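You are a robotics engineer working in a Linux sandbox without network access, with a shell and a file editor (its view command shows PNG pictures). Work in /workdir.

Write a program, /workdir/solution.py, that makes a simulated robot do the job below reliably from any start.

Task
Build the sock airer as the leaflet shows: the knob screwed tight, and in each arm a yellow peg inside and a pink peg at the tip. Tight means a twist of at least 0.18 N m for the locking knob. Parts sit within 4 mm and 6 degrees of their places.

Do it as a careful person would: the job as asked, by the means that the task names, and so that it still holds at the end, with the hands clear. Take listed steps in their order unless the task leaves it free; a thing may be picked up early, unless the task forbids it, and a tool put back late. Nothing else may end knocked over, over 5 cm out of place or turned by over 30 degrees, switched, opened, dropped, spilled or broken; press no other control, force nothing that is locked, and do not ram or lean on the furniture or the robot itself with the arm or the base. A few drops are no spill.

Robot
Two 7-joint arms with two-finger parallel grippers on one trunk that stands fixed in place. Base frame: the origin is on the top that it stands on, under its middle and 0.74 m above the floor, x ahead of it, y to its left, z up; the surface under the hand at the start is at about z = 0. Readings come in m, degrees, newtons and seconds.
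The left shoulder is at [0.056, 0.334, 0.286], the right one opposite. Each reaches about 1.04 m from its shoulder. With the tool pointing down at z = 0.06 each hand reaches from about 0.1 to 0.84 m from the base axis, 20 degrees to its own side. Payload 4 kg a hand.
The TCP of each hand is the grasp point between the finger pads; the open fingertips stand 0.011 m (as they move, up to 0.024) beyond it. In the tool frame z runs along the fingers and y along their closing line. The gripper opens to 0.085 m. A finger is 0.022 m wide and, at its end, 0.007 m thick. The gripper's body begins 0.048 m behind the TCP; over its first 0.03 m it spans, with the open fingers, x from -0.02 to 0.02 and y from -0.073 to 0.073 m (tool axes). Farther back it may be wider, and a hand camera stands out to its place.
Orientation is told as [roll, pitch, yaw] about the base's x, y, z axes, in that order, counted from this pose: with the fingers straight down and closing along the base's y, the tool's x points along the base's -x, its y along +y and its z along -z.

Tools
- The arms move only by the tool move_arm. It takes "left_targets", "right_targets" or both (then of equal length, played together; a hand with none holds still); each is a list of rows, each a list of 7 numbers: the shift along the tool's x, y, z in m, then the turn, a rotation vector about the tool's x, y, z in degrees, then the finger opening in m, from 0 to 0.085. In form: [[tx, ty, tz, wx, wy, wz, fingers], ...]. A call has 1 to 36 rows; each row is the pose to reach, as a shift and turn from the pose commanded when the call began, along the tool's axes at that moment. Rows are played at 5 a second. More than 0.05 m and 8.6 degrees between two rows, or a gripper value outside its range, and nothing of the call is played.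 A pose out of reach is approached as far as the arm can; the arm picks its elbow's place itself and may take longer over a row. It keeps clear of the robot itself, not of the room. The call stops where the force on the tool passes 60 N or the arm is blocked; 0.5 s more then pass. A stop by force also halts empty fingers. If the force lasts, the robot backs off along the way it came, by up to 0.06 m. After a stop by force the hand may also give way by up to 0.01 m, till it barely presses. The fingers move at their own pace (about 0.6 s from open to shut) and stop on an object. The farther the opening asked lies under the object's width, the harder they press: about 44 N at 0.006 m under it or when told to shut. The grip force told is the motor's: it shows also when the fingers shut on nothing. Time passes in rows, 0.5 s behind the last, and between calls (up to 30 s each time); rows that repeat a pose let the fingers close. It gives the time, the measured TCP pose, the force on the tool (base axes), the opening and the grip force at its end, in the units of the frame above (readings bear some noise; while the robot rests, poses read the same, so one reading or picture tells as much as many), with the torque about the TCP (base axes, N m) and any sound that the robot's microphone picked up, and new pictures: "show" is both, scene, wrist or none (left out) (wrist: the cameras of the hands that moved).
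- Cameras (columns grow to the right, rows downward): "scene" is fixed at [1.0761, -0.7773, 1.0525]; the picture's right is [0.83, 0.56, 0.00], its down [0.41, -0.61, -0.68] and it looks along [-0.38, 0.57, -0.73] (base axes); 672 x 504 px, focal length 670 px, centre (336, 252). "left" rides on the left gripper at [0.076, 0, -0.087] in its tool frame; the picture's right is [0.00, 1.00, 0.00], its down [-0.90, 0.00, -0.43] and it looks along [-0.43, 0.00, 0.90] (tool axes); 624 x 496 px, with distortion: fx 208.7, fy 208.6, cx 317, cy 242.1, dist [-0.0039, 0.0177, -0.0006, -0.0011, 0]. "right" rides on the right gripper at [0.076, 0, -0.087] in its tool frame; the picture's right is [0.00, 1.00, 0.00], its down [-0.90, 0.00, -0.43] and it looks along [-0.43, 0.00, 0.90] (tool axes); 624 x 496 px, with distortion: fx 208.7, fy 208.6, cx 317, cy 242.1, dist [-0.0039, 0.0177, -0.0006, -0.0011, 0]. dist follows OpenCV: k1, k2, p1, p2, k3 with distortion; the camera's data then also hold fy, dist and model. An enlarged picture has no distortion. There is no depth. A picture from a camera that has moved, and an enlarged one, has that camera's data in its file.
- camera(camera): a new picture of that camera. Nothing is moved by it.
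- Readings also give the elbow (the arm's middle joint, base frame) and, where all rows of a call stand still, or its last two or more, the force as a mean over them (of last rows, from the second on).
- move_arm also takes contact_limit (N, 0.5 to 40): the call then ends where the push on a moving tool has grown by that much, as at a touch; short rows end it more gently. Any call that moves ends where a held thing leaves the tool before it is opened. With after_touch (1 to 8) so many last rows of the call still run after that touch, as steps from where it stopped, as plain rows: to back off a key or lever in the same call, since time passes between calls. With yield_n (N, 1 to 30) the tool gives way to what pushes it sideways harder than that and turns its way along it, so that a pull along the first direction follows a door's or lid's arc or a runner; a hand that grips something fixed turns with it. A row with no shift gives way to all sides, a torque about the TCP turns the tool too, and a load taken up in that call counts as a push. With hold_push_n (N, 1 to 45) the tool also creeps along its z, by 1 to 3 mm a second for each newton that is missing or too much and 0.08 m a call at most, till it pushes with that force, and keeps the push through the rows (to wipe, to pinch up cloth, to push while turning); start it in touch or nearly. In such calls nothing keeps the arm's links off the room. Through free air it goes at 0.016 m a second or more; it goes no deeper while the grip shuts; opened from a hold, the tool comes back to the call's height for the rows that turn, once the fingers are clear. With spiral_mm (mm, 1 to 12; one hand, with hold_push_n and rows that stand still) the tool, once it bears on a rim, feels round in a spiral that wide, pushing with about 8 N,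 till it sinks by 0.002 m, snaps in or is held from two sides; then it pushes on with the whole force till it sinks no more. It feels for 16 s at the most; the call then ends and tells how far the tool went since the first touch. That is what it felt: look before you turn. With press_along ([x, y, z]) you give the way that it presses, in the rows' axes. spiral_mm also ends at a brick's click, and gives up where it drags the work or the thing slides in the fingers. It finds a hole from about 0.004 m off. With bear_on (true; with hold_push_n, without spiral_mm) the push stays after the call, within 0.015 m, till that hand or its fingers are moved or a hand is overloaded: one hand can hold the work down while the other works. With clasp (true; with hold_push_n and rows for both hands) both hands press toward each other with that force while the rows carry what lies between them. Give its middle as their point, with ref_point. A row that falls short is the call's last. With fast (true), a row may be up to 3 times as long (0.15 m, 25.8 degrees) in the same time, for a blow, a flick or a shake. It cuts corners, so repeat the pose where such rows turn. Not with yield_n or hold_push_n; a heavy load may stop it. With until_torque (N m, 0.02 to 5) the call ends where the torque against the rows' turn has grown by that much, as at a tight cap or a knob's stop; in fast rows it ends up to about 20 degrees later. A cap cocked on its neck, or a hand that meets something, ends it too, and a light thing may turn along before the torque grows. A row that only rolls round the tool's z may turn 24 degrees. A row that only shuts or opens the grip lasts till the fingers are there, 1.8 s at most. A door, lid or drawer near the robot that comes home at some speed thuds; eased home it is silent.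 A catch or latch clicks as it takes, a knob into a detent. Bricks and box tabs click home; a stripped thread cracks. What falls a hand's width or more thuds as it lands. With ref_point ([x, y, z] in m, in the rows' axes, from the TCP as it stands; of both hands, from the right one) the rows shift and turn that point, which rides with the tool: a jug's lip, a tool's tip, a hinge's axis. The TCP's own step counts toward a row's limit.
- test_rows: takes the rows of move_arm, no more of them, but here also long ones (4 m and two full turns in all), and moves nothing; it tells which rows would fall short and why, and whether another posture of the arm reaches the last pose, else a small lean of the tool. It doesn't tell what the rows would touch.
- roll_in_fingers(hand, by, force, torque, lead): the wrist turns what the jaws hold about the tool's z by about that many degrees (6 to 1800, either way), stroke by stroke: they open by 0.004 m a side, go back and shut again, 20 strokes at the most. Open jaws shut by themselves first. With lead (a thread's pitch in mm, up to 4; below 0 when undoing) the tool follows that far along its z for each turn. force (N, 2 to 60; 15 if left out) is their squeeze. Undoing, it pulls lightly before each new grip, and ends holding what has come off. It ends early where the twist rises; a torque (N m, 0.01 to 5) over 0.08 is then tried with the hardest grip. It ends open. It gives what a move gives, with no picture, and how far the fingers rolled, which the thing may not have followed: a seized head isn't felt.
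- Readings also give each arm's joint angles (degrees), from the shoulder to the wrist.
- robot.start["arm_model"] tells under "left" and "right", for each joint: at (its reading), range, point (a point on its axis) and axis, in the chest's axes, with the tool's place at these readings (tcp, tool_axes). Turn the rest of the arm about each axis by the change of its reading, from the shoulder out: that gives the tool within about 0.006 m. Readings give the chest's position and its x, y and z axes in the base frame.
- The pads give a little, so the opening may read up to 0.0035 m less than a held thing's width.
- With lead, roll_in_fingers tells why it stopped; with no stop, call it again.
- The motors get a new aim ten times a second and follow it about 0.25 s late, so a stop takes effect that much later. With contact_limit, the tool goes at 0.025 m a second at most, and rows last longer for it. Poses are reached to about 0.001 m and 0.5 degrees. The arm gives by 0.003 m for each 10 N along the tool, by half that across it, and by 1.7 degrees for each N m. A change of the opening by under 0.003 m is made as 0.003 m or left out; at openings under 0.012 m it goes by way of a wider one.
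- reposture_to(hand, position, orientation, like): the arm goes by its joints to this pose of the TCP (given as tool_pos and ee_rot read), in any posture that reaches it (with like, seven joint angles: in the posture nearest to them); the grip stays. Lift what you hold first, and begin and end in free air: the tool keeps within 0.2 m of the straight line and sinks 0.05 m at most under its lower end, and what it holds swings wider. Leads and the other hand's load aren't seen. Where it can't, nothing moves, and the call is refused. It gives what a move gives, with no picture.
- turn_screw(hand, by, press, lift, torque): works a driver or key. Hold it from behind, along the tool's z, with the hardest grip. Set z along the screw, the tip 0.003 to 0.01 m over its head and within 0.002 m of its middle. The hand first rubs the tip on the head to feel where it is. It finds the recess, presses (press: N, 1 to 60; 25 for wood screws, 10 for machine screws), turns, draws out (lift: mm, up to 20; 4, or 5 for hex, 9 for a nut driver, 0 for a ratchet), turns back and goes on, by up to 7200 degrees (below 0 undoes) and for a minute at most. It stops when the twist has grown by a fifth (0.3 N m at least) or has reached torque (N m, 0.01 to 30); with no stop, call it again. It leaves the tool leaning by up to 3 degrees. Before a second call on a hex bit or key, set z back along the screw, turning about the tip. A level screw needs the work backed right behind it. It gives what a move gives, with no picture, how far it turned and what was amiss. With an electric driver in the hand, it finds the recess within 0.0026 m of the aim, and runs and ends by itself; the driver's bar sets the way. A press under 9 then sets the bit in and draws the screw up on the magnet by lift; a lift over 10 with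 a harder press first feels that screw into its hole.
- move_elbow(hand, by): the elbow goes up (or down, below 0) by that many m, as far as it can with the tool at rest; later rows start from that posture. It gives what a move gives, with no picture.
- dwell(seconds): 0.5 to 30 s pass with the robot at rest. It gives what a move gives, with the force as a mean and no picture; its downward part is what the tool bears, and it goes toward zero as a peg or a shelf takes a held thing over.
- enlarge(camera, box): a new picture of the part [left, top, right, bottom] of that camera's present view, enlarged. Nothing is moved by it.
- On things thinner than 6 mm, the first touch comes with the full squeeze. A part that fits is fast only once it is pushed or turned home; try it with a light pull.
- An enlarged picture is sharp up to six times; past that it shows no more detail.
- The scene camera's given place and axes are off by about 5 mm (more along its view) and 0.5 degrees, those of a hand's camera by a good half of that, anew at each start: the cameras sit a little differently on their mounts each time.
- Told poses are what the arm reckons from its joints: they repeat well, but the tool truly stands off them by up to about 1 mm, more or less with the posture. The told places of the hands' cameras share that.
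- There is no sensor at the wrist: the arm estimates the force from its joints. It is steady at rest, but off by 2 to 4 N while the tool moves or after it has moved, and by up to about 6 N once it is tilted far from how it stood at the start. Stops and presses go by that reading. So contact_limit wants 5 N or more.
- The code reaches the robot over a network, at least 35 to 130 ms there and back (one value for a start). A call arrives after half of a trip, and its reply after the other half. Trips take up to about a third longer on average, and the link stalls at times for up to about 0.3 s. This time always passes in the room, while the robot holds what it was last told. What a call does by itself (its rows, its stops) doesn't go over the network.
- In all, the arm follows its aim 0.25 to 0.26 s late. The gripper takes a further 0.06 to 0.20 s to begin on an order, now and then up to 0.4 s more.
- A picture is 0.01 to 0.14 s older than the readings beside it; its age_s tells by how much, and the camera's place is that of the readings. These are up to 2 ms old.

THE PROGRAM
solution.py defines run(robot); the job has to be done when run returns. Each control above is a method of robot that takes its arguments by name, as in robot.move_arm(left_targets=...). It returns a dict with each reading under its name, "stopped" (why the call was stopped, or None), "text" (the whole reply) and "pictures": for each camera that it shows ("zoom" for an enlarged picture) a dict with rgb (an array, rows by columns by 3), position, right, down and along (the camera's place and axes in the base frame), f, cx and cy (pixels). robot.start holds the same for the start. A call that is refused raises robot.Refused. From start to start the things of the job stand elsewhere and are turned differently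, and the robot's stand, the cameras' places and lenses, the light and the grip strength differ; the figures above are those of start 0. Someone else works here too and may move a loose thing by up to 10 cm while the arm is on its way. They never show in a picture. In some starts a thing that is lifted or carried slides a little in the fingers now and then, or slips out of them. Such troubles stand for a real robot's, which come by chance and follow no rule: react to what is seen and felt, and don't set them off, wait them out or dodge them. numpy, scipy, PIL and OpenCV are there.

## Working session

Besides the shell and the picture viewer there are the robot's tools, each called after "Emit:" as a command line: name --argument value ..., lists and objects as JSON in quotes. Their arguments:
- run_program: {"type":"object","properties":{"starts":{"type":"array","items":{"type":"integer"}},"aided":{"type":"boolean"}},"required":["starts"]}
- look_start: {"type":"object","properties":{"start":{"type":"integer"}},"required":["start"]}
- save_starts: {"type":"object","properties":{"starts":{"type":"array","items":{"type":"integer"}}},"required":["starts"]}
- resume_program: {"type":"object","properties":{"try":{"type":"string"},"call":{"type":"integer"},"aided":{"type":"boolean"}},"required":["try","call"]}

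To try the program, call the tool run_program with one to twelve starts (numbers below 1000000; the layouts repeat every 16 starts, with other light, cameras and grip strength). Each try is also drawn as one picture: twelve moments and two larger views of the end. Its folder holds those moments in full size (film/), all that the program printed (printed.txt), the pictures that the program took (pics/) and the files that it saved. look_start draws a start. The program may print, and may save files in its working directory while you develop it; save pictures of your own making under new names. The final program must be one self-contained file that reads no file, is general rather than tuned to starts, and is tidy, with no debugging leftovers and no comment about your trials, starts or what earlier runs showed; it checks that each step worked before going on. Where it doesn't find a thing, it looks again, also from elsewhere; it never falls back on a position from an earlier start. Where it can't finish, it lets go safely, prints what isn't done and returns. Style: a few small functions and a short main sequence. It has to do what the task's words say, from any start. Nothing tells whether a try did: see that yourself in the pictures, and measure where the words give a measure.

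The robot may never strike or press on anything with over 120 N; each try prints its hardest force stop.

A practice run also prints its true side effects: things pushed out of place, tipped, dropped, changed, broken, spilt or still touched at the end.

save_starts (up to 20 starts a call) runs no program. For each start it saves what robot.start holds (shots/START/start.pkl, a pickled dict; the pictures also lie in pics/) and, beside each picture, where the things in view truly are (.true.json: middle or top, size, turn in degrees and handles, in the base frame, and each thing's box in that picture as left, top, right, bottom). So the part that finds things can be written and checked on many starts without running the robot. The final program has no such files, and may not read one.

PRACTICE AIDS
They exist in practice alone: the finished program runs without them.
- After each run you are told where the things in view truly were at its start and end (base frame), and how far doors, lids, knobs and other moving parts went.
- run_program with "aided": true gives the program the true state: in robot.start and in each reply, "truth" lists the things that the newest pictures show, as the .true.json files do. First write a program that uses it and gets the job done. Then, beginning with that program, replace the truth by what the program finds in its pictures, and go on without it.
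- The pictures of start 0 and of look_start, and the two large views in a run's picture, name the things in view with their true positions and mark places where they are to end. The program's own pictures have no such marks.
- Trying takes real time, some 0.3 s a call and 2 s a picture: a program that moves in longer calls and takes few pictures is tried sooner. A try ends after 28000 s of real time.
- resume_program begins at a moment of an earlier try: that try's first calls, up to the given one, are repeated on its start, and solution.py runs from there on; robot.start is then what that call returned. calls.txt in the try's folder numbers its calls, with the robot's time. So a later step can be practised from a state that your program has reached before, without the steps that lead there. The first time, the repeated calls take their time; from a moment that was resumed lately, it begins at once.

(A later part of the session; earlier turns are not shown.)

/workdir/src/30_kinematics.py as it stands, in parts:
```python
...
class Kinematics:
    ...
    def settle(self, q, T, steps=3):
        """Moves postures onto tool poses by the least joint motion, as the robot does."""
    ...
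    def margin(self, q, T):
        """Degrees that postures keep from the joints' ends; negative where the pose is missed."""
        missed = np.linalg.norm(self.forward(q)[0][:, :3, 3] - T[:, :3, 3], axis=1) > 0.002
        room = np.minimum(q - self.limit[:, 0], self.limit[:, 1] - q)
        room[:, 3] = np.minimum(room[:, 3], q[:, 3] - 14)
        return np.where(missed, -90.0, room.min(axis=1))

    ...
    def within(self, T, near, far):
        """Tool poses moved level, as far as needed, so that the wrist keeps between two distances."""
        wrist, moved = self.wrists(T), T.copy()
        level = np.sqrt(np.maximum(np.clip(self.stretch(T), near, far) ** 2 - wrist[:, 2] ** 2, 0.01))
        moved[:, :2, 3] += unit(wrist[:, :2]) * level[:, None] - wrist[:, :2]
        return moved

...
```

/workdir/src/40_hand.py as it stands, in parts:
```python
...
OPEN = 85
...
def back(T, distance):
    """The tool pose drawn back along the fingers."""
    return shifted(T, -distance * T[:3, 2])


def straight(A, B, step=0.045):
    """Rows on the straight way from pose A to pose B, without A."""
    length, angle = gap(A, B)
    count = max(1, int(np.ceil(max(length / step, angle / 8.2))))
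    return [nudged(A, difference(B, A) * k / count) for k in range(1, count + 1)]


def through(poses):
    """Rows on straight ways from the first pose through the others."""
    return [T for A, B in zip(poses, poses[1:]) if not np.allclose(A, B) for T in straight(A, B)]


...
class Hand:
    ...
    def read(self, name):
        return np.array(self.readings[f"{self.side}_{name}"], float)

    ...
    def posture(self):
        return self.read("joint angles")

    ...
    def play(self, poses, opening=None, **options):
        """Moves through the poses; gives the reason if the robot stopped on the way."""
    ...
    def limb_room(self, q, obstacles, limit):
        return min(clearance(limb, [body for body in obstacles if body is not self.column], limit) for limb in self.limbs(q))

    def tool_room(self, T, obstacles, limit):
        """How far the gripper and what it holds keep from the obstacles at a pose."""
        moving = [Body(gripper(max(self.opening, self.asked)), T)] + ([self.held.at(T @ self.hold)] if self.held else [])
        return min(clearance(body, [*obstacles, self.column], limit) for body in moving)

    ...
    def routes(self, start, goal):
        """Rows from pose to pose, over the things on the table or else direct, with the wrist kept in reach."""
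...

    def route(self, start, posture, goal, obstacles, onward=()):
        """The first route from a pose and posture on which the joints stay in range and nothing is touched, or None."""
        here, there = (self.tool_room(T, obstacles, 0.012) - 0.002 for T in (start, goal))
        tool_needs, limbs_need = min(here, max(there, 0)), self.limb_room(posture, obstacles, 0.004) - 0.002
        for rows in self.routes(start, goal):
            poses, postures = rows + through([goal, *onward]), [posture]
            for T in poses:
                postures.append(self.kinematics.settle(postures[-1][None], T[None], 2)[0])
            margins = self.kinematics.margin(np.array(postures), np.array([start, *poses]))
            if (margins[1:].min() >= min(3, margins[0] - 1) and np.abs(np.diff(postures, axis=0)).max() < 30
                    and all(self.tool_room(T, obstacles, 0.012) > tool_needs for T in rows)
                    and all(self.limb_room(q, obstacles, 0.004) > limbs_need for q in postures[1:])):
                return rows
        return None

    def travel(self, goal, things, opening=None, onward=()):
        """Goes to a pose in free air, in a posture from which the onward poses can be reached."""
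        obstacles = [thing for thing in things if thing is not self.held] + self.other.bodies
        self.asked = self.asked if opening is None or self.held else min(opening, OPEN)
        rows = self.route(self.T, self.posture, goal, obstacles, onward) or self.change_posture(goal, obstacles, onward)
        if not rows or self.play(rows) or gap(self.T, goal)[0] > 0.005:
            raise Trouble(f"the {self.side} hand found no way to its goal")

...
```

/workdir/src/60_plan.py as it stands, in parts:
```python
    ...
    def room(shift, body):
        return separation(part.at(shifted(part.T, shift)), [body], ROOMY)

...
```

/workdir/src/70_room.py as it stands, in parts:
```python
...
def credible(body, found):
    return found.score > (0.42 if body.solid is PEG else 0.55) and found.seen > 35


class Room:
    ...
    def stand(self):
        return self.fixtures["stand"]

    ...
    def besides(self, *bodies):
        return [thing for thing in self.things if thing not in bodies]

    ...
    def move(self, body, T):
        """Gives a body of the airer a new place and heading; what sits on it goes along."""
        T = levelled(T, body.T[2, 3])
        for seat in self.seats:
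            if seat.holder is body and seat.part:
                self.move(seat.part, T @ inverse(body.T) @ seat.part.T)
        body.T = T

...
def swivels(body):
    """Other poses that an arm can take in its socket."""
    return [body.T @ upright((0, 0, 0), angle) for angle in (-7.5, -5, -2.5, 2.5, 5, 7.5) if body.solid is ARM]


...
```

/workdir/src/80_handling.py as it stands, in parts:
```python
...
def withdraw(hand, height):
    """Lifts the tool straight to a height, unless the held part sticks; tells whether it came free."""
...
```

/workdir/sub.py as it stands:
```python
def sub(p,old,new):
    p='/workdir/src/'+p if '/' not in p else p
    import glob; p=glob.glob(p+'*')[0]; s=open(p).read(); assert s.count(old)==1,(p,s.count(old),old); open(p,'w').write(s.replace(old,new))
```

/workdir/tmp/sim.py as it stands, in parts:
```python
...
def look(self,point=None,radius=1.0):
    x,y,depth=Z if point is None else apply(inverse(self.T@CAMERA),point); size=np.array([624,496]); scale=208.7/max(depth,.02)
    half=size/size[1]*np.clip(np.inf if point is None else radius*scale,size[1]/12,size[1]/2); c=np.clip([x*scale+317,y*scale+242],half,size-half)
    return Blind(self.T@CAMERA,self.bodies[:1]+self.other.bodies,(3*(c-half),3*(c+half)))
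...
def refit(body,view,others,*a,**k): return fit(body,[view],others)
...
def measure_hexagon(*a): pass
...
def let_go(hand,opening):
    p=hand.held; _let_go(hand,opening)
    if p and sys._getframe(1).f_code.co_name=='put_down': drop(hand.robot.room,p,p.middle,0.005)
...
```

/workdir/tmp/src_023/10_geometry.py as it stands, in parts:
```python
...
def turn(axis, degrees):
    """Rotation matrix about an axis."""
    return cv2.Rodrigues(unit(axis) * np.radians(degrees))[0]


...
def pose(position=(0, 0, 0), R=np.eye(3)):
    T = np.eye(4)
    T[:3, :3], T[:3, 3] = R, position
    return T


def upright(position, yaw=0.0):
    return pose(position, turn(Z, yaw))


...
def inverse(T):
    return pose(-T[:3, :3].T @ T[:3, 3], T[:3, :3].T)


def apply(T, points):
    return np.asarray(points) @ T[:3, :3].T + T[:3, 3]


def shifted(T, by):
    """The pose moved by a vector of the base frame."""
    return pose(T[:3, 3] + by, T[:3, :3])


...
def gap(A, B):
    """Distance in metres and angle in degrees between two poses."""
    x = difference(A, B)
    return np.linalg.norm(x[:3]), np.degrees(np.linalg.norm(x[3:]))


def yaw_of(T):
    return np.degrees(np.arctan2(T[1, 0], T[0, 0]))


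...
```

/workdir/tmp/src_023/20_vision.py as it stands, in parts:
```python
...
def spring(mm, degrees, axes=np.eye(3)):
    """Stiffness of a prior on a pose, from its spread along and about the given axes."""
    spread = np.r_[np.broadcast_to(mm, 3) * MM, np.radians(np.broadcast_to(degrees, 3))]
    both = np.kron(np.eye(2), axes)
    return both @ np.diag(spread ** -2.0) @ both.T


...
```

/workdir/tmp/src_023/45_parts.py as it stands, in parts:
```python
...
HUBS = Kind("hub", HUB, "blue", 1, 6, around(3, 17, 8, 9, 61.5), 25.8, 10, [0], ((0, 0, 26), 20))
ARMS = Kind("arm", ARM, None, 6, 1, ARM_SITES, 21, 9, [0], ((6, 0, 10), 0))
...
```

```bash
cd /workdir && cat tmp/sim.py; cat sub.py; cat build.py
```

```text
# offline kinematic simulation with perfect perception:  sim.py drops seed scenes...
exec(open('/workdir/dev.py').read())
import traceback,os
VERB=os.environ.get('V')
class Refused(Exception): pass
class Fake:
    Refused=Refused
    def __init__(s,start):
        s.start=start; s.K={d:Kinematics(start,d) for d in('left','right')}; s.q={d:np.array(start[d+'_joint angles'],float) for d in s.K}
        s.op={d:0.085 for d in s.K}; s.width={d:0 for d in s.K}; s.time=0; s.hits={}; s.room=None; s.slip=None; s.reposes=0
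    def T(s,d): return s.K[d].forward(s.q[d][None])[0][0]
    def reply(s,stopped=None):
        r=dict(stopped=stopped)
        for d in s.K:
            T=s.T(d); r.update({d+'_tool_pos':T[:3,3],d+'_ee_rot':Rotation.from_matrix(T[:3,:3]@DOWN).as_euler('xyz',True),d+'_joint angles':s.q[d],d+'_opening':s.op[d],d+'_wrist_force':np.zeros(3)})
        return r
    def audit(s,d):
        room=s.room; h=room.hands[d=='right']; T=s.T(d); f=sys._getframe(2); names=[]
        while f:
            if f.f_code.co_name not in('call','play','line','trim','travel','go','fingers','move_arm') : names.append(f.f_code.co_name)
            f=f.f_back
        obst=[b for b in room.things if b is not h.held and b is not h.other.held]+h.other.bodies
        mine=[Body(gripper(round(s.op[d]/MM)),T),*h.limbs(s.q[d])]+([h.held.at(T@h.hold)] if h.held and names[0] not in('push','enter','pick_up','try_seat') else [])
        for a in mine:
            if clearance(a,obst,0)<-0.0025:
                v,b=min(((separation(a,[b],0),nm(b)) for b in obst)); 
                if a.bottom<v: v,b=a.bottom,'table'
                k=f'{names[0]}<{names[1]}:{nm(a)}/{b}'; s.hits[k]=min(s.hits.get(k,0),round(v*1e3))
    def move_arm(s,left_targets=None,right_targets=None,**o):
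        d='left' if left_targets else 'right'; rows=left_targets or right_targets; T0=last=s.T(d)
        for n,row in enumerate(rows):
            T=T0@pose(row[:3],Rotation.from_rotvec(row[3:6],True).as_matrix()); a,b=gap(T,last); last=T
            if a>0.05 or b>8.6: raise Refused(f'row too long {a} {b}')
            q=s.K[d].settle(s.q[d][None],T[None],3)[0]; s.q[d]=np.clip(q,*s.K[d].limit.T)
            if row[6]>s.width[d]+1e-3: s.width[d]=0
            s.op[d]=max(row[6],s.width[d]); s.time+=0.2; s.audit(d)
        s.time+=0.5
        if gap(s.T(d),T)[0]>0.003: k='short:'+sys._getframe(3).f_code.co_name+'<'+sys._getframe(4).f_code.co_name; s.hits[k]=round(gap(s.T(d),T)[0]*1e3)
        if s.slip and s.room.hands[d=='right'].held and s.slip(s.room.hands[d=='right']): s.width[d]=s.op[d]=0; return s.reply('left the tool')
        return s.reply()
    def reposture_to(s,hand,position,like,orientation):
        q0=s.q[hand]; P=s.K[hand].forward(np.linspace(q0,like,12))[0][:,:3,3]; u=unit(P[-1]-P[0]); r=P-P[0]
        if P[:,2].min()<min(P[0,2],P[-1,2])-0.05 or np.linalg.norm(r-np.outer(np.clip(r@u,0,np.linalg.norm(r[-1])),u),axis=1).max()>0.2: raise Refused('sinks')
        s.reposes+=1; s.time+=np.abs(q0-like).max()/20
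        for t in np.linspace(0,1,8): s.q[hand]=q0+(np.array(like)-q0)*t; s.audit(hand)
        return s.reply()
class Blind(View):
    def __init__(s,T,hands,half): s.T=s.told=T; s.hands=hands; s.f=208.7*3; s.centre=np.array([317,242.])*3; s.size=np.array([624,496])*3; s.half=half
    def shows(s,uv,border=4): return np.all((uv>s.half[0])&(uv<s.half[1]),axis=-1)
def look(self,point=None,radius=1.0):
    x,y,depth=Z if point is None else apply(inverse(self.T@CAMERA),point); size=np.array([624,496]); scale=208.7/max(depth,.02)
    half=size/size[1]*np.clip(np.inf if point is None else radius*scale,size[1]/12,size[1]/2); c=np.clip([x*scale+317,y*scale+242],half,size-half)
    return Blind(self.T@CAMERA,self.bodies[:1]+self.other.bodies,(3*(c-half),3*(c+half)))
Hand.look=look
def fit(body,views,others=(),*a,**k):
    v=views[0]; i,o=visible_edges(body,v,others); e=body.solid.edges; p=apply(body.T,e.points[i])
    L=np.linalg.norm(v.project(p+e.along[i]@body.T[:3,:3].T)-v.project(p),axis=1)/v.pixels_per_mm(body.middle)*np.where(o,1,.6)
    return Fit(body.T,0.8 if L.sum()>20 else 0,L.sum(),0.7,1)
def refit(body,view,others,*a,**k): return fit(body,[view],others)
def identify(kind,view,rough,others,likely=None): return fit(Part(kind,likely),[view],others)
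def seated_fit(part,home,view,others): return fit(part,[view],others)
def measure_hexagon(*a): pass
def get_bearings(room):
    room.stale=True
    for hand,stop in itertools.product(room.hands,((0,0),(35,0),(35,25))): room.go(hand,hand.lookout(*stop))
def explore(room,point,kinds,choice):
    hand=room.view_from(point,0.36,choice)
    for p in ALL:
        if p.kind in kinds and p not in room.things and np.linalg.norm(p.middle-point)<0.35 and fit(p,[hand.look(p.middle,p.solid.radius+0.018)],room.things).seen>(35 if p.colour else 140): room.loose.append(p); p.mishaps=0
_grip=grip
def grip(hand,T,width): hand.robot.width[hand.side]=0; hand.trim(back(T,0.025)); hand.line(T); hand.robot.width[hand.side]=width*MM; hand.fingers(0)
def push(hand,seat,distance,limit,rest,firm):
    if not hand.held: seat.part.T=shifted(seat.part.T,-Z*seat.offset(seat.part.T).above); distance-=0.001
    hand.line(shifted(hand.T,-Z*distance)); return distance
def screw(hand):
    hand.held=None; k=[p for p in ALL if p.kind is KNOBS][0]; k.T=shifted(k.T,-Z*0.0078); hand.line(shifted(hand.T,-Z*0.0078),opening=hand.opening+8); return True
_let_go=let_go
def let_go(hand,opening):
    p=hand.held; _let_go(hand,opening)
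    if p and sys._getframe(1).f_code.co_name=='put_down': drop(hand.robot.room,p,p.middle,0.005)
def attitudes(kind):
    r=RNG.random()
    if kind is ARMS: return [turn(X,90),turn(X,-90),turn(X,180),turn(Y,11),np.eye(3)][int(r*5)]
    if kind.solid is PEG: return [turn(X,86),turn(X,-86),turn(X,86),turn(Y,82),turn(Y,-82),turn(X,180)][int(r*6)]
    if kind is KNOBS: return [np.eye(3),turn(X,180),turn(X,180),turn(X,115)][int(r*4)]
    return [np.eye(3),turn(X,180),turn(Y,90),np.eye(3)][int(r*4)]
def drop(room,p,at,spread):
    others=[b for b in {*room.things,*ALL} if b is not p and b.middle[2]<0.1 or b.solid is LEAFLET]
    for n in range(200):
        T=pose(at*[1,1,0]+np.r_[RNG.normal(0,spread*(1+n/20),2),0.09],turn(Z,RNG.random()*360)@attitudes(p.kind))@pose(-p.solid.middle)
        if clearance(p.at(T),others,0.002)<0.001: continue
        while clearance(p.at(T),others,0.002)>0.0006: T=shifted(T,-Z*0.0005)
        b=p.at(T).bottom
        if b<0.006 or (p.kind is ARMS and n>0 and b<0.03) or (p.kind is not ARMS and 0.037<b<0.04) or (b<0.017 and np.linalg.norm(p.at(T).middle[:2]-room.stand.T[:2,3])<0.07): break
    p.T=T; say(f'drop {p.kind.name} {np.round(p.middle*1e3)} t{tilt_of(T):.0f}')
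_ts=take_stock
def take_stock(room):
    lost=[h.held for h in room.hands if h.held and h.opening<4]; _ts(room)
    for p in lost:
        if p in room.loose: room.loose.remove(p)
        drop(room,p,p.middle,0.03)
MSG=[]
def say(m):
    MSG.append(m)
    if VERB: _print(f'{ROB.time:.0f}',m,flush=True)
_print=print
def print(m):
    say(m.replace('Looking again: ','').replace('the ',''))
    if sum('drop' not in x and 'slipped' not in x for x in MSG)>5: raise KeyboardInterrupt
_travel=Hand.travel
def travel(h,goal,things,opening=None,onward=()):
    try: _travel(h,goal,things,opening,onward)
    except Slipped: raise
    except Trouble:
        MSG.append('(drop-in '+sys._getframe(2).f_code.co_name+')')
        if VERB: _print(sys._getframe(2).f_code.co_name); why_route(h,goal,[t for t in things if t is not h.held]+h.other.bodies,onward,_print)
        raise
Hand.travel=travel
_ss=sight_seat
def sight_seat(room,hand,plan,attempt):
    try: _ss(room,hand,plan,attempt)
    except Slipped: raise
    except Trouble:
        if VERB: _print('candidates',len(list(beside_seat(room,hand,plan.seat,plan.seat.T@plan.spin))),'hold',show6(difference(hand.hold,np.eye(4))),measure_held(room,hand),measure_seat(room,hand,plan.seat),hand.side,hand.T)
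        raise
import warnings; warnings.simplefilter('ignore',UserWarning)
_init=Room.__init__
def init(self,robot): _init(self,robot); robot.room=self; self.fixtures=FIX
Room.__init__=init
def load_scene(s):
    if str(s).startswith('0'):
        d=rundir(s); L=load(s); e=next(e for e in L.values() if e['why'].startswith('measure_loose') and sum(n=='ARM' for n,_,_ in e['things'])); 
        e0=next(e for e in L.values() if e['why'].startswith('measure_loose'))
        bodies=unpack(e0['things']); bodies+=[b for b in unpack(e['things']) if b.solid is ARM and not any(c.solid is ARM for c in bodies)]
    else:
        d=rundir(f'012_start{s}'); sc=pickle.load(open(f'/workdir/tmp/scene{int(s)%16}.pkl','rb'))
        bodies=unpack(sc['fixed'])+[Part(KINDS[k],T) for k,T in sc['loose']]
    fix={nm(b).lower().replace('_',' '):Body(b.solid,levelled(b.T,0)) for b in bodies if b.solid in(STAND,LEAFLET,PEG_TRAY,ARM_TRAY)}
    parts=[Part(k,b.T) for b in bodies for k in KINDS if k.solid is b.solid and k.colour==b.colour]
    return pickle.load(open(d+'/room.pkl','rb'))['start'],fix,parts
if __name__=='__main__':
  drops,seed=float(sys.argv[1]),int(sys.argv[2])
  for s in sys.argv[3:]:
    RNG=np.random.default_rng([seed,int(s[-2:])]); start,FIX,ALL=load_scene(s); MSG.clear(); t0=time.time()
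    for p in ALL:
        if p.solid is PEG and tilt_of(p.T)>150 and clearance(p,list(FIX.values()),0)<-0.003: p.T=upright((*p.T[:2,3],0.038),yaw_of(FIX['peg tray'].T)+90); p.T[:2,3]=apply(FIX['peg tray'].T,(0.085,0.066,0))[:2]
    if seed:
        FIX['stand'].T=shifted(FIX['stand'].T,np.r_[RNG.uniform(-0.01,0.01,2),0])@upright((0,0,0),RNG.random()*60)
    ROB=Fake(start); w={HUBS:3,ARMS:1.5,KNOBS:2}
    ROB.slip=lambda h: h.T[2,3]>0.1 and np.linalg.norm(h.T[:2,3]-FIX['stand'].T[:2,3])>0.1 and gap(h.T,h.lookout())[0]>0.02 and RNG.random()<drops*w.get(h.held.kind,0.6)
    try: run(ROB)
    except KeyboardInterrupt: pass
    except Exception: MSG.append(traceback.format_exc()[-500:])
    _print(s,seed,f'{ROB.time:.0f}s/{time.time()-t0:.0f}s reposes {ROB.reposes}',' | '.join(m for m in MSG if 'slipped' not in m),ROB.hits,flush=True)
def sub(p,old,new):
    p='/workdir/src/'+p if '/' not in p else p
    import glob; p=glob.glob(p+'*')[0]; s=open(p).read(); assert s.count(old)==1,(p,s.count(old),old); open(p,'w').write(s.replace(old,new))
#!/usr/bin/env python3
# build.py [extra files...]: concatenates src/*.py and the given experiment files into solution.py
import sys,glob
files=sorted(glob.glob('/workdir/src/*.py'))+sys.argv[1:]
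text='\n\n\n'.join(open(f).read().strip('\n') for f in files)+'\n'
compile(text,'solution.py','exec'); open('/workdir/solution.py','w').write(text); print(len(text.split('\n')),'lines')
```

```bash
cd /workdir && python3 - <<'E'
from sub import sub
sub('70','''    """Looks at the body that offers a seat; tells whether it was found about where it should be."""
    holder = seat.holder
    view = hand.look(seat.T[:3, 3] + Z * seat.kind.entry * (holder is room.stand), 0.035 if holder is room.stand else 0.05)
    stiffness = spring((2, 2, 0.7), (0.5, 0.5, 0.1 if holder is room.stand else 2))
    found = refit(holder, view, room.besides(holder), stiffness, 6, swivels(holder))
    if not credible(holder, found):
        return False
    T = upright(apply(found.T, seat.place[:3, 3]), yaw_of(found.T)) @ pose(-seat.place[:3, 3])
    room.move(room.stand, shifted(room.stand.T, T[:3, 3] - holder.T[:3, 3]))
    room.move(holder, T)
    if seat.kind is HUBS and not seat.part:
        measure_hexagon(room, [view])
    return True
''','''    """Looks at the body that offers a seat, or at the stand for a hidden hub; tells whether it is about where it should be."""
    on_stand = seat.holder is room.stand
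    view = hand.look(seat.T[:3, 3] + Z * seat.kind.entry * on_stand, 0.035 if on_stand else 0.05)
    for body in [seat.holder] + [room.stand] * (seat.kind is ARMS):
        stiffness = spring((2, 2, 0.7), (0.5, 0.5, 0.1 if body is room.stand else 2))
        found = refit(body, view, room.besides(body), stiffness, 6, swivels(body))
        if credible(body, found):
            point = apply(inverse(body.T), seat.T[:3, 3])
            T = upright(apply(found.T, point), yaw_of(found.T)) @ pose(-point)
            room.move(room.stand, shifted(room.stand.T, T[:3, 3] - body.T[:3, 3]))
            room.move(body, T)
            if seat.kind is HUBS and not seat.part:
                measure_hexagon(room, [view])
            return True
    return False
''')
E
(python3 tmp/sim.py 0.03 1 45 44 39 > tmp/s1.txt 2>&1 &) ; python3 tmp/sim.py 0.0 0 32 023_start72 023_start77; sleep 20; cat tmp/s1.txt
```

```text
32 0 414s/35s reposes 4 The airer is built. {}
023_start72 0 342s/18s reposes 0 The airer is built. {}
023_start77 0 390s/31s reposes 5 The airer is built. {}
45 1 653s/50s reposes 19 drop arm [400.  85.   6.] t11 | arm and its seat are not seen as they should be. | arm and its seat are not seen as they should be. | arm and its seat are not seen as they should be. | drop arm [ 471. -254.   44.] t180 | (drop-in deliver) | left hand found no way to its goal. | The airer is built. {}
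44 1 483s/49s reposes 6 (drop-in pass_over) | left hand found no way to its goal. | drop yellow peg [536. 149.  47.] t82 | The airer is built. {'withdraw<take_stock:ARM/ARM': -5, 'withdraw<take_stock:GRIP/PEG': -3}
```

```bash
cd /workdir && python3 build.py exp/dbg.py && V=1 python3 tmp/sim.py 0.03 1 45 2>&1 | head -40
```

```text
2218 lines
68 part slipped out of fingers.
68 drop arm [400.  85.   6.] t11
candidates 16 hold [-36.77   0.   -11.32 166.31   0.    68.89] True False right [[-0.66  0.34 -0.66  0.33]
 [ 0.24  0.94  0.24  0.01]
 [ 0.71 -0.   -0.71  0.22]
 [ 0.    0.    0.    1.  ]]
191 arm and its seat are not seen as they should be.
candidates 16 hold [-36.77   0.   -11.32 166.31   0.    68.89] True False right [[-0.66  0.34 -0.66  0.33]
 [ 0.24  0.94  0.24  0.01]
 [ 0.71 -0.   -0.71  0.22]
 [ 0.    0.    0.    1.  ]]
225 arm and its seat are not seen as they should be.
candidates 16 hold [-36.77   0.   -11.32 166.31   0.    68.89] True False right [[-0.66  0.34 -0.66  0.33]
 [ 0.24  0.94  0.24  0.01]
 [ 0.71 -0.   -0.71  0.22]
 [ 0.    0.    0.    1.  ]]
256 arm and its seat are not seen as they should be.
288 drop arm [ 471. -254.   44.] t180
deliver
q [-20.  15.  13.  80.  -3.  86.   3.] from [424. 540. 360.] to [500.  78. 381.] [-0. -1. -0.] tool room [12.0, 12.0] postures [array([ -8.,  36.,   0., 105., -84.,  95., -38.]), array([-28.,  41., -31., 105., -75.,  77., -42.]), array([-41.,  50., -56., 104., -63.,  60., -48.]), array([-48.,  66., -78., 104., -40.,  43., -65.])]
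14 margin 0.0 at 6 [-12.  33.  11.  67. -35. 117. -42.] jump 9.0 room 12.0 at 0 ('FOREARM', 'ARM')
14 margin 0.0 at 6 [-12.  33.  11.  67. -35. 117. -42.] jump 9.0 room 12.0 at 0 ('FOREARM', 'ARM')
17 margin -8.0 at 7 [-13.  31.  13.  56. -31. 125. -41.] jump 8.0 room 12.0 at 0 ('FOREARM', 'ARM')
14 margin 0.0 at 6 [-12.  33.  11.  67. -35. 117. -42.] jump 9.0 room 12.0 at 0 ('FOREARM', 'ARM')
14 margin 0.0 at 6 [-12.  33.  11.  67. -35. 117. -42.] jump 9.0 room 12.0 at 0 ('FOREARM', 'ARM')
14 margin 0.0 at 6 [-12.  33.  11.  67. -35. 117. -42.] jump 9.0 room 12.0 at 0 ('FOREARM', 'ARM')
17 margin -8.0 at 7 [-13.  31.  13.  56. -31. 125. -41.] jump 8.0 room 12.0 at 0 ('FOREARM', 'ARM')
14 margin 0.0 at 6 [-12.  33.  11.  67. -35. 117. -42.] jump 9.0 room 12.0 at 0 ('FOREARM', 'ARM')
307 left hand found no way to its goal.
653 The airer is built.
45 1 653s/59s reposes 19 drop arm [400.  85.   6.] t11 | arm and its seat are not seen as they should be. | arm and its seat are not seen as they should be. | arm and its seat are not seen as they should be. | drop arm [ 471. -254.   44.] t180 | (drop-in deliver) | left hand found no way to its goal. | The airer is built. {}
```

```bash
cd /workdir && python3 - <<'E'
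from sub import sub
sub('80','for reach in (0.032, 0.07) for','for reach in (0.032, 0.07, 0.12) for')
E
python3 build.py exp/dbg.py && V=1 python3 tmp/sim.py 0.03 1 45 2>&1 | head -40 | cut -c1-200
```

```text
2218 lines
68 part slipped out of fingers.
68 drop arm [400.  85.   6.] t11
sight_seat
q [  53.   50.  -38.   89.   64.   76. -137.] from [358. 102. 122.] to [ 408. -113.  217.] [-0.66  0.24 -0.71] tool room [np.float64(9.1), 12.0] postures [array([ 14.,  45.,   0.,  74., -24., 100., 15
28 margin -47.0 at 31 [  18.   50.  -16.   79.  -22.   83. -222.] jump 5.0 room -5.0 at 0 ('GRIP', 'ARM')
32 margin -47.0 at 28 [   8.   40.  -14.   64.  -20.  112. -222.] jump 6.0 room -5.0 at 0 ('GRIP', 'ARM')
36 margin -54.0 at 30 [  11.   38.   -8.   48.  -28.  128. -229.] jump 8.0 room -3.6 at 0 ('GRIP', 'ARM')
24 margin -48.0 at 27 [  17.   50.  -17.   79.  -21.   82. -223.] jump 4.0 room -7.7 at 5 ('GRIP', 'ARM')
29 margin -47.0 at 32 [  18.   50.  -15.   79.  -22.   83. -222.] jump 4.0 room -3.5 at 0 ('GRIP', 'ARM')
33 margin -47.0 at 29 [   8.   40.  -13.   64.  -21.  112. -222.] jump 5.0 room -3.5 at 0 ('GRIP', 'ARM')
37 margin -54.0 at 31 [  11.   38.   -8.   48.  -28.  128. -229.] jump 8.0 room -3.5 at 0 ('GRIP', 'ARM')
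27 margin -47.0 at 30 [  18.   50.  -15.   79.  -22.   83. -222.] jump 4.0 room -3.5 at 0 ('GRIP', 'ARM')
candidates 24 hold [-36.77   0.   -11.32 166.31   0.    68.89] True True right [[ 0.77 -0.37  0.52  0.36]
 [-0.31 -0.93 -0.21  0.1 ]
 [ 0.56 -0.   -0.83  0.12]
 [ 0.    0.    0.    1.  ]]
175 right hand found no way to its goal.
509 The airer is built.
45 1 509s/42s reposes 11 drop arm [400.  85.   6.] t11 | (drop-in sight_seat) | right hand found no way to its goal. | The airer is built. {'withdraw<take_stock:ARM/ARM': -5}
```

```bash
cd /workdir && python3 - <<'E'
from sub import sub
sub('40','''    def change_posture(self, goal, obstacles, onward):
        """Goes by the joints, high over the table, to a posture from which a route leads to the goal, and gives that."""
        def high(T, far):
            return self.kinematics.within(shifted(T, Z * max(0, 0.36 - T[2, 3]))[None], 0.33, far)[0]

        self.play(self.route(self.T, self.posture, high(self.T, 0.66), obstacles) or [])
        for above in (high(goal, far) for far in (0.66, 0.55, 0.45)):
''','''    def high(self, T, far=0.66):
        """The pose raised well over the table, with the wrist at most so far from the shoulder."""
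        return self.kinematics.within(shifted(T, Z * max(0, 0.36 - T[2, 3]))[None], 0.33, far)[0]

    def free_to(self, T, obstacles):
        """Whether the straight way to a pose brings the tool no nearer to anything that it is close to."""
        here = self.tool_room(self.T, obstacles, 0.008)
        return all(self.tool_room(P, obstacles, 0.008) > here - 0.002 for P in straight(self.T, T, 0.015))

    def rise(self, obstacles):
        """Goes high over the table, after a step aside if something is in the way."""
        for aside in [self.T] + [shifted(self.T, turn(Z, way) @ (0.08, 0, 0)) for way in range(0, 360, 45)]:
            q = self.kinematics.settle(self.posture[None], aside[None])[0]
            if self.free_to(aside, obstacles) and (rows := self.route(aside, q, self.high(aside), obstacles)):
                return self.play(through([self.T, aside]) + rows)
        return None

    def change_posture(self, goal, obstacles, onward):
        """Goes by the joints, high over the table, to a posture from which a route leads to the goal, and gives that."""
        self.rise(obstacles)
        for above in (self.high(goal, far) for far in (0.66, 0.55, 0.45)):
''')
sub('90','''        if hand.T[2, 3] < 0.22 and not withdraw(hand, hand.T[2, 3] + 0.04):
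            let_go(hand, hand.opening + 14)''','''        above = shifted(hand.T, Z * 0.04)
        if hand.T[2, 3] < 0.22 and hand.free_to(above, room.besides(hand.held)) and not withdraw(hand, above[2, 3]):
            let_go(hand, hand.opening + 14)''')
E
python3 build.py exp/dbg.py && (python3 tmp/sim.py 0.03 1 45 44 32 33 > tmp/s1.txt 2>&1 &) ; python3 tmp/sim.py 0.03 2 34 36 40 41; sleep 10; cat tmp/s1.txt
```

```text
2233 lines
34 2 562s/61s reposes 6 drop arm [ 564. -173.   21.] t90 | drop yellow peg [ 563. -166.   20.] t82 | (drop-in pick_up) | left hand found no way to its goal. | The airer is built. {'pick_up<next_step:GRIP/ARM': -4, 'rise<change_posture:FOREARM/LEAFLET': -20}
36 2 420s/27s reposes 4 The airer is built. {}
40 2 422s/29s reposes 5 drop arm [405. -55.  29.] t180 | The airer is built. {}
41 2 635s/74s reposes 15 drop locking knob [490.  85.  27.] t180 | (drop-in pass_over) | left hand found no way to its goal. | drop pink peg [485.   9.  18.] t86 | there is no room to grip pink peg. | there is no room to grip pink peg. | there is no room to grip pink peg. | there is no room to grip pink peg. | there is no room to grip pink peg. {'withdraw<take_stock:GRIP/KNOB': -10}
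45 1 527s/51s reposes 11 drop arm [400.  85.   6.] t11 | drop locking knob [168. 220.  17.] t180 | The airer is built. {}
44 1 481s/48s reposes 6 (drop-in pass_over) | left hand found no way to its goal. | drop yellow peg [536. 149.  47.] t82 | The airer is built. {'withdraw<take_stock:GRIP/PEG': -3}
32 1 426s/34s reposes 5 The airer is built. {}
33 1 450s/28s reposes 8 drop pink peg [362.  27.   9.] t82 | The airer is built. {}
```

```bash
cd /workdir && python3 - <<'E'
from sub import sub
s=open('src/40_hand.py').read()
a=s.index('    def route(self, start'); b=s.index('    def travel(self')
s=s[:a]+'''    def passable(self, start, posture, rows, obstacles, onward=()):
        """Whether on these rows from a pose and posture the joints stay in range and nothing is touched."""
        poses, postures = rows + through([rows[-1], *onward]), [posture]
        for T in poses:
            postures.append(self.kinematics.settle(postures[-1][None], T[None], 2)[0])
        margins = self.kinematics.margin(np.array(postures), np.array([start, *poses]))
        if margins[1:].min() < min(3, margins[0] - 1) or np.abs(np.diff(postures, axis=0)).max() > 30:
            return False
        here, there = (self.tool_room(T, obstacles, 0.012) - 0.002 for T in (start, rows[-1]))
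        limbs_need = self.limb_room(posture, obstacles, 0.004) - 0.002
        return (all(self.tool_room(T, obstacles, 0.012) > min(here, max(there, 0)) for T in rows)
                and all(self.limb_room(q, obstacles, 0.004) > limbs_need for q in postures[1:]))

    def route(self, start, posture, goal, obstacles, onward=()):
        return next((rows for rows in self.routes(start, goal) if self.passable(start, posture, rows, obstacles, onward)), None)

'''+s[b:]
a=s.index('    def free_to('); b=s.index('    def change_posture(')
s=s[:a]+'''    def rise(self, obstacles):
        """Goes high over the table, after a step aside if something is in the way."""
        asides = [self.T] + [shifted(self.T, turn(Z, way) @ (0.08, 0, 0)) for way in range(0, 360, 45)]
        ways = (straight(self.T, T, 0.02) + rows for T in asides for rows in self.routes(T, self.high(T)))
        self.play(next((rows for rows in ways if self.passable(self.T, self.posture, rows, obstacles)), []))

'''+s[b:]
open('src/40_hand.py','w').write(s)
sub('90','''        above = shifted(hand.T, Z * 0.04)
        if hand.T[2, 3] < 0.22 and hand.free_to(above, room.besides(hand.held)) and not withdraw(hand, above[2, 3]):
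''','''        rows = straight(hand.T, shifted(hand.T, Z * 0.04), 0.01)
        if (hand.T[2, 3] < 0.22 and hand.passable(hand.T, hand.posture, rows, room.besides(hand.held))
                and not withdraw(hand, rows[-1][2, 3])):
''')
E
python3 build.py exp/dbg.py && (python3 tmp/sim.py 0.03 1 45 44 > tmp/s1.txt 2>&1 &) ; python3 tmp/sim.py 0.03 2 34 41; sleep 1; cat tmp/s1.txt
```

```text
2228 lines
34 2 396s/92s reposes 3 drop arm [ 564. -173.   21.] t90 | drop yellow peg [ 563. -166.   20.] t82 | (drop-in pick_up) | left hand found no way to its goal. | (drop-in sight_seat) | left hand found no way to its goal. | (drop-in get_bearings) | left hand found no way to its goal. | (drop-in get_bearings) | left hand found no way to its goal. | (drop-in get_bearings) | left hand found no way to its goal. | (drop-in get_bearings) | left hand found no way to its goal. {'pick_up<next_step:GRIP/ARM': -4}
41 2 636s/86s reposes 15 drop locking knob [490.  85.  27.] t180 | (drop-in pass_over) | left hand found no way to its goal. | drop pink peg [485.   9.  18.] t86 | there is no room to grip pink peg. | there is no room to grip pink peg. | there is no room to grip pink peg. | there is no room to grip pink peg. | there is no room to grip pink peg. {'withdraw<take_stock:GRIP/KNOB': -10}
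45 1 529s/54s reposes 11 drop arm [400.  85.   6.] t11 | drop locking knob [168. 220.  17.] t180 | The airer is built. {}
44 1 481s/58s reposes 6 (drop-in pass_over) | left hand found no way to its goal. | drop yellow peg [536. 149.  47.] t82 | The airer is built. {'withdraw<take_stock:GRIP/PEG': -3}
```

```bash
cd /workdir && V=1 python3 tmp/sim.py 0.03 2 34 2>&1 | head -42 | cut -c1-220; grep -n "def why_route" -A22 dev.py
```

```text
132 part slipped out of fingers.
132 drop arm [ 564. -173.   21.] t90
314 part slipped out of fingers.
314 drop yellow peg [ 563. -166.   20.] t82
pick_up
q [  35.   33.   -5.   53.   -9.   84. -130.] from [493. -81. 360.] to [ 489. -148.   78.] [ 0.77 -0.18 -0.62] tool room [12.0, 12.0] postures [array([  82.,   53.,   25.,  104.,  103.,   23., -156.])]
21 margin 19.0 at 4 [  46.   43.   -4.   41.    8.   98. -108.] jump 13.0 room -4.5 at 18 ('GRIP', 'ARM')
23 margin 16.0 at 5 [  48.   41.   -4.   41.   11.  101. -103.] jump 11.0 room -4.8 at 20 ('GRIP', 'ARM')
27 margin 9.0 at 7 [  47.   33.   -6.   41.   12.  108. -102.] jump 11.0 room -4.1 at 25 ('GRIP', 'ARM')
17 margin -90.0 at 16 [  88.   55.   35.  104.  104.   15. -161.] jump 33.0 room -7.4 at 14 ('GRIP', 'ARM')
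23 margin 19.0 at 4 [  47.   43.   -5.   41.    8.   98. -109.] jump 13.0 room -9.9 at 20 ('FOREARM', 'LEAFLET')
25 margin 16.0 at 5 [  49.   41.   -5.   41.   11.  101. -105.] jump 9.0 room -9.5 at 22 ('FOREARM', 'LEAFLET')
29 margin 9.0 at 7 [  49.   33.   -6.   41.   12.  108. -104.] jump 9.0 room -8.4 at 26 ('FOREARM', 'LEAFLET')
20 margin 20.0 at 21 [  73.   58.   18.   97.  107.   26. -155.] jump 18.0 room -10.1 at 17 ('FOREARM', 'LEAFLET')
360 left hand found no way to its goal.
sight_seat
q [  54.   51.  -18.  103.  107.   52. -141.] from [ 489. -148.   90.] to [622. -49. 233.] [ 0.43  0.26 -0.87] tool room [np.float64(6.9), 12.0] postures [array([47., 49., -0., 51., 30., 75., 95.]), array([ 38.,  52., -2
25 margin 16.0 at 20 [ 29.  60. -56.  39.  59. 101.  65.] jump 20.0 room -5.1 at 1 ('GRIP', 'ARM')
29 margin 9.0 at 22 [ 28.  51. -55.  40.  54. 108.  67.] jump 17.0 room -4.5 at 0 ('GRIP', 'ARM')
34 margin 1.0 at 23 [ 24.  40. -56.  40.  45. 116.  62.] jump 14.0 room -4.6 at 0 ('GRIP', 'ARM')
21 margin -90.0 at 3 [ 38.  41. -15. 101.  80.  14. -82.] jump 31.0 room -7.4 at 11 ('GRIP', 'KNOB')
26 margin 16.0 at 21 [ 29.  60. -56.  40.  59. 101.  64.] jump 21.0 room -1.4 at 0 ('FOREARM', 'LEAFLET')
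30 margin 10.0 at 23 [ 29.  51. -53.  40.  53. 107.  67.] jump 18.0 room -1.4 at 0 ('FOREARM', 'LEAFLET')
35 margin 2.0 at 24 [ 26.  39. -51.  40.  41. 115.  63.] jump 16.0 room -1.4 at 0 ('FOREARM', 'LEAFLET')
24 margin 17.0 at 19 [ 29.  61. -56.  39.  60. 100.  63.] jump 27.0 room -1.4 at 0 ('FOREARM', 'LEAFLET')
candidates 17 hold [  -3.25    0.     26.99    0.   -150.01   -0.  ] True True left [[ 0.6  -0.23  0.77  0.49]
 [-0.14 -0.97 -0.18 -0.15]
 [ 0.79  0.   -0.62  0.09]
 [ 0.    0.    0.    1.  ]]
396 left hand found no way to its goal.
get_bearings
q [  54.   51.  -18.  103.  107.   52. -141.] from [ 489. -148.   90.] to [480. 330. 360.] [ 0.  0. -1.] tool room [np.float64(6.9), 12.0] postures [array([-0., 15.,  0., 80., -0., 86.,  0.]), array([-33.,  21., -49.,  7
17 margin 31.0 at 16 [-24.  18. -33.  79.  10.  86.  -9.] jump 11.0 room -5.1 at 1 ('GRIP', 'ARM')
19 margin 31.0 at 18 [-20.  17. -27.  79.   8.  86.  -7.] jump 9.0 room -4.5 at 0 ('GRIP', 'ARM')
22 margin 20.0 at 19 [-15.  16. -22.  68.   6.  97.  -5.] jump 8.0 room -4.6 at 0 ('GRIP', 'ARM')
14 margin 30.0 at 13 [-29.  19. -41.  79.  13.  87. -12.] jump 15.0 room -5.6 at 2 ('GRIP', 'ARM')
18 margin 31.0 at 17 [-17.  16. -23.  79.   6.  86.  -6.] jump 14.0 room -1.4 at 0 ('FOREARM', 'LEAFLET')
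19 margin 31.0 at 18 [-11.  15. -15.  79.   4.  86.  -4.] jump 12.0 room -1.4 at 0 ('FOREARM', 'LEAFLET')
23 margin 20.0 at 20 [-7. 15. -9. 68.  2. 97. -2.] jump 9.0 room -1.4 at 0 ('FOREARM', 'LEAFLET')
16 margin 28.0 at 5 [  41.   25.  -27.  117.   77.   43. -114.] jump 17.0 room -1.4 at 0 ('FOREARM', 'LEAFLET')
396 left hand found no way to its goal.
get_bearings
53:def why_route(h,goal,obstacles,onward,pr=print):
54-    begin=h.read('joint angles'); pr('q',begin.round(),'from',(h.T[:3,3]*1e3).round(),'to',(goal[:3,3]*1e3).round(),goal[:3,2].round(2),'tool room',[round(h.tool_room(T,obstacles,0.012)*1e3,1) for T in (h.T,goal)],'postures',[q.round() for q in h.postures([goal,*onward],obstacles)])
55-    for rows in list(h.routes(h.T,goal))[::2]:
56-        poses=rows+through([goal,*onward]); P=[begin]
57-        for T in poses: P.append(h.kinematics.settle(P[-1][None],T[None],2)[0])
58-        m=h.kinematics.margin(np.array(P),np.array([h.T,*poses])); i=m[1:].argmin()
59-        R=[min(h.tool_room(T,obstacles,0.012) if k<len(rows) else 1,h.limb_room(q,obstacles,0.012)) for k,(T,q) in enumerate(zip(poses,P[1:]))]; j=np.argmin(R)
60-        w=min(((separation(a,[b],0.02),nm(a),nm(b)) for a in [Body(gripper(h.opening),poses[j]),*h.limbs(P[j+1])] for b in obstacles))
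61-        pr(len(rows),'margin',m[1:].min().round(),'at',i,P[i+1].round(),'jump',np.abs(np.diff(P,axis=0)).max().round(),'room',round(min(R)*1e3,1),'at',j,w[1:])
```

```bash
cd /workdir && python3 - <<'E'
from sub import sub
sub('40','''        """Goes high over the table, after a step aside if something is in the way."""
        asides = [self.T] + [shifted(self.T, turn(Z, way) @ (0.08, 0, 0)) for way in range(0, 360, 45)]
        ways = (straight(self.T, T, 0.02) + rows for T in asides for rows in self.routes(T, self.high(T)))
        self.play(next((rows for rows in ways if self.passable(self.T, self.posture, rows, obstacles)), []))
''','''        """Goes high over the table, if need be after a step aside, or else gently back the way that it came down."""
        asides = [self.T] + [shifted(self.T, turn(Z, way) @ (0.08, 0, 0)) for way in range(0, 360, 45)]
        ways = (straight(self.T, T, 0.02) + rows for T in asides for rows in self.routes(T, self.high(T)))
        if rows := next((rows for rows in ways if self.passable(self.T, self.posture, rows, obstacles)), None):
            self.play(rows)
        elif self.T[2, 3] < LOW:
            self.play(through([self.T, *self.descent[::-1]]), contact_limit=8)
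''')
sub('40','''        if not rows or self.play(rows) or gap(self.T, goal)[0] > 0.005:
''','''        for T in rows or ():
            self.descent = [T] if T[2, 3] > LOW else [*self.descent, T]
        if not rows or self.play(rows) or gap(self.T, goal)[0] > 0.005:
''')
sub('40','''        self.asked, self.held, self.hold, self.other = OPEN, None, None, None''','''        self.asked, self.held, self.hold, self.other, self.descent = OPEN, None, None, None, []''')
sub('40','OPEN = 85\n','OPEN, LOW = 85, 0.22\n')
sub('40','back(T, lead * (T[2, 3] < 0.2))','back(T, lead * (T[2, 3] < LOW - 0.02))')
sub('90','hand.T[2, 3] < 0.22 and','hand.T[2, 3] < LOW and')
E
python3 build.py exp/dbg.py && (python3 tmp/sim.py 0.0 0 32 023_start72 > tmp/s1.txt 2>&1 &) ; python3 tmp/sim.py 0.03 2 34; sleep 1; cat tmp/s1.txt
```

```text
2233 lines
34 2 563s/59s reposes 6 drop arm [ 564. -173.   21.] t90 | drop yellow peg [ 563. -166.   20.] t82 | (drop-in pick_up) | left hand found no way to its goal. | The airer is built. {'pick_up<next_step:GRIP/ARM': -4, 'rise<change_posture:GRIP/ARM': -5, 'rise<change_posture:PEG/ARM': -5}
32 0 414s/35s reposes 4 The airer is built. {}
023_start72 0 342s/18s reposes 0 The airer is built. {}
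```

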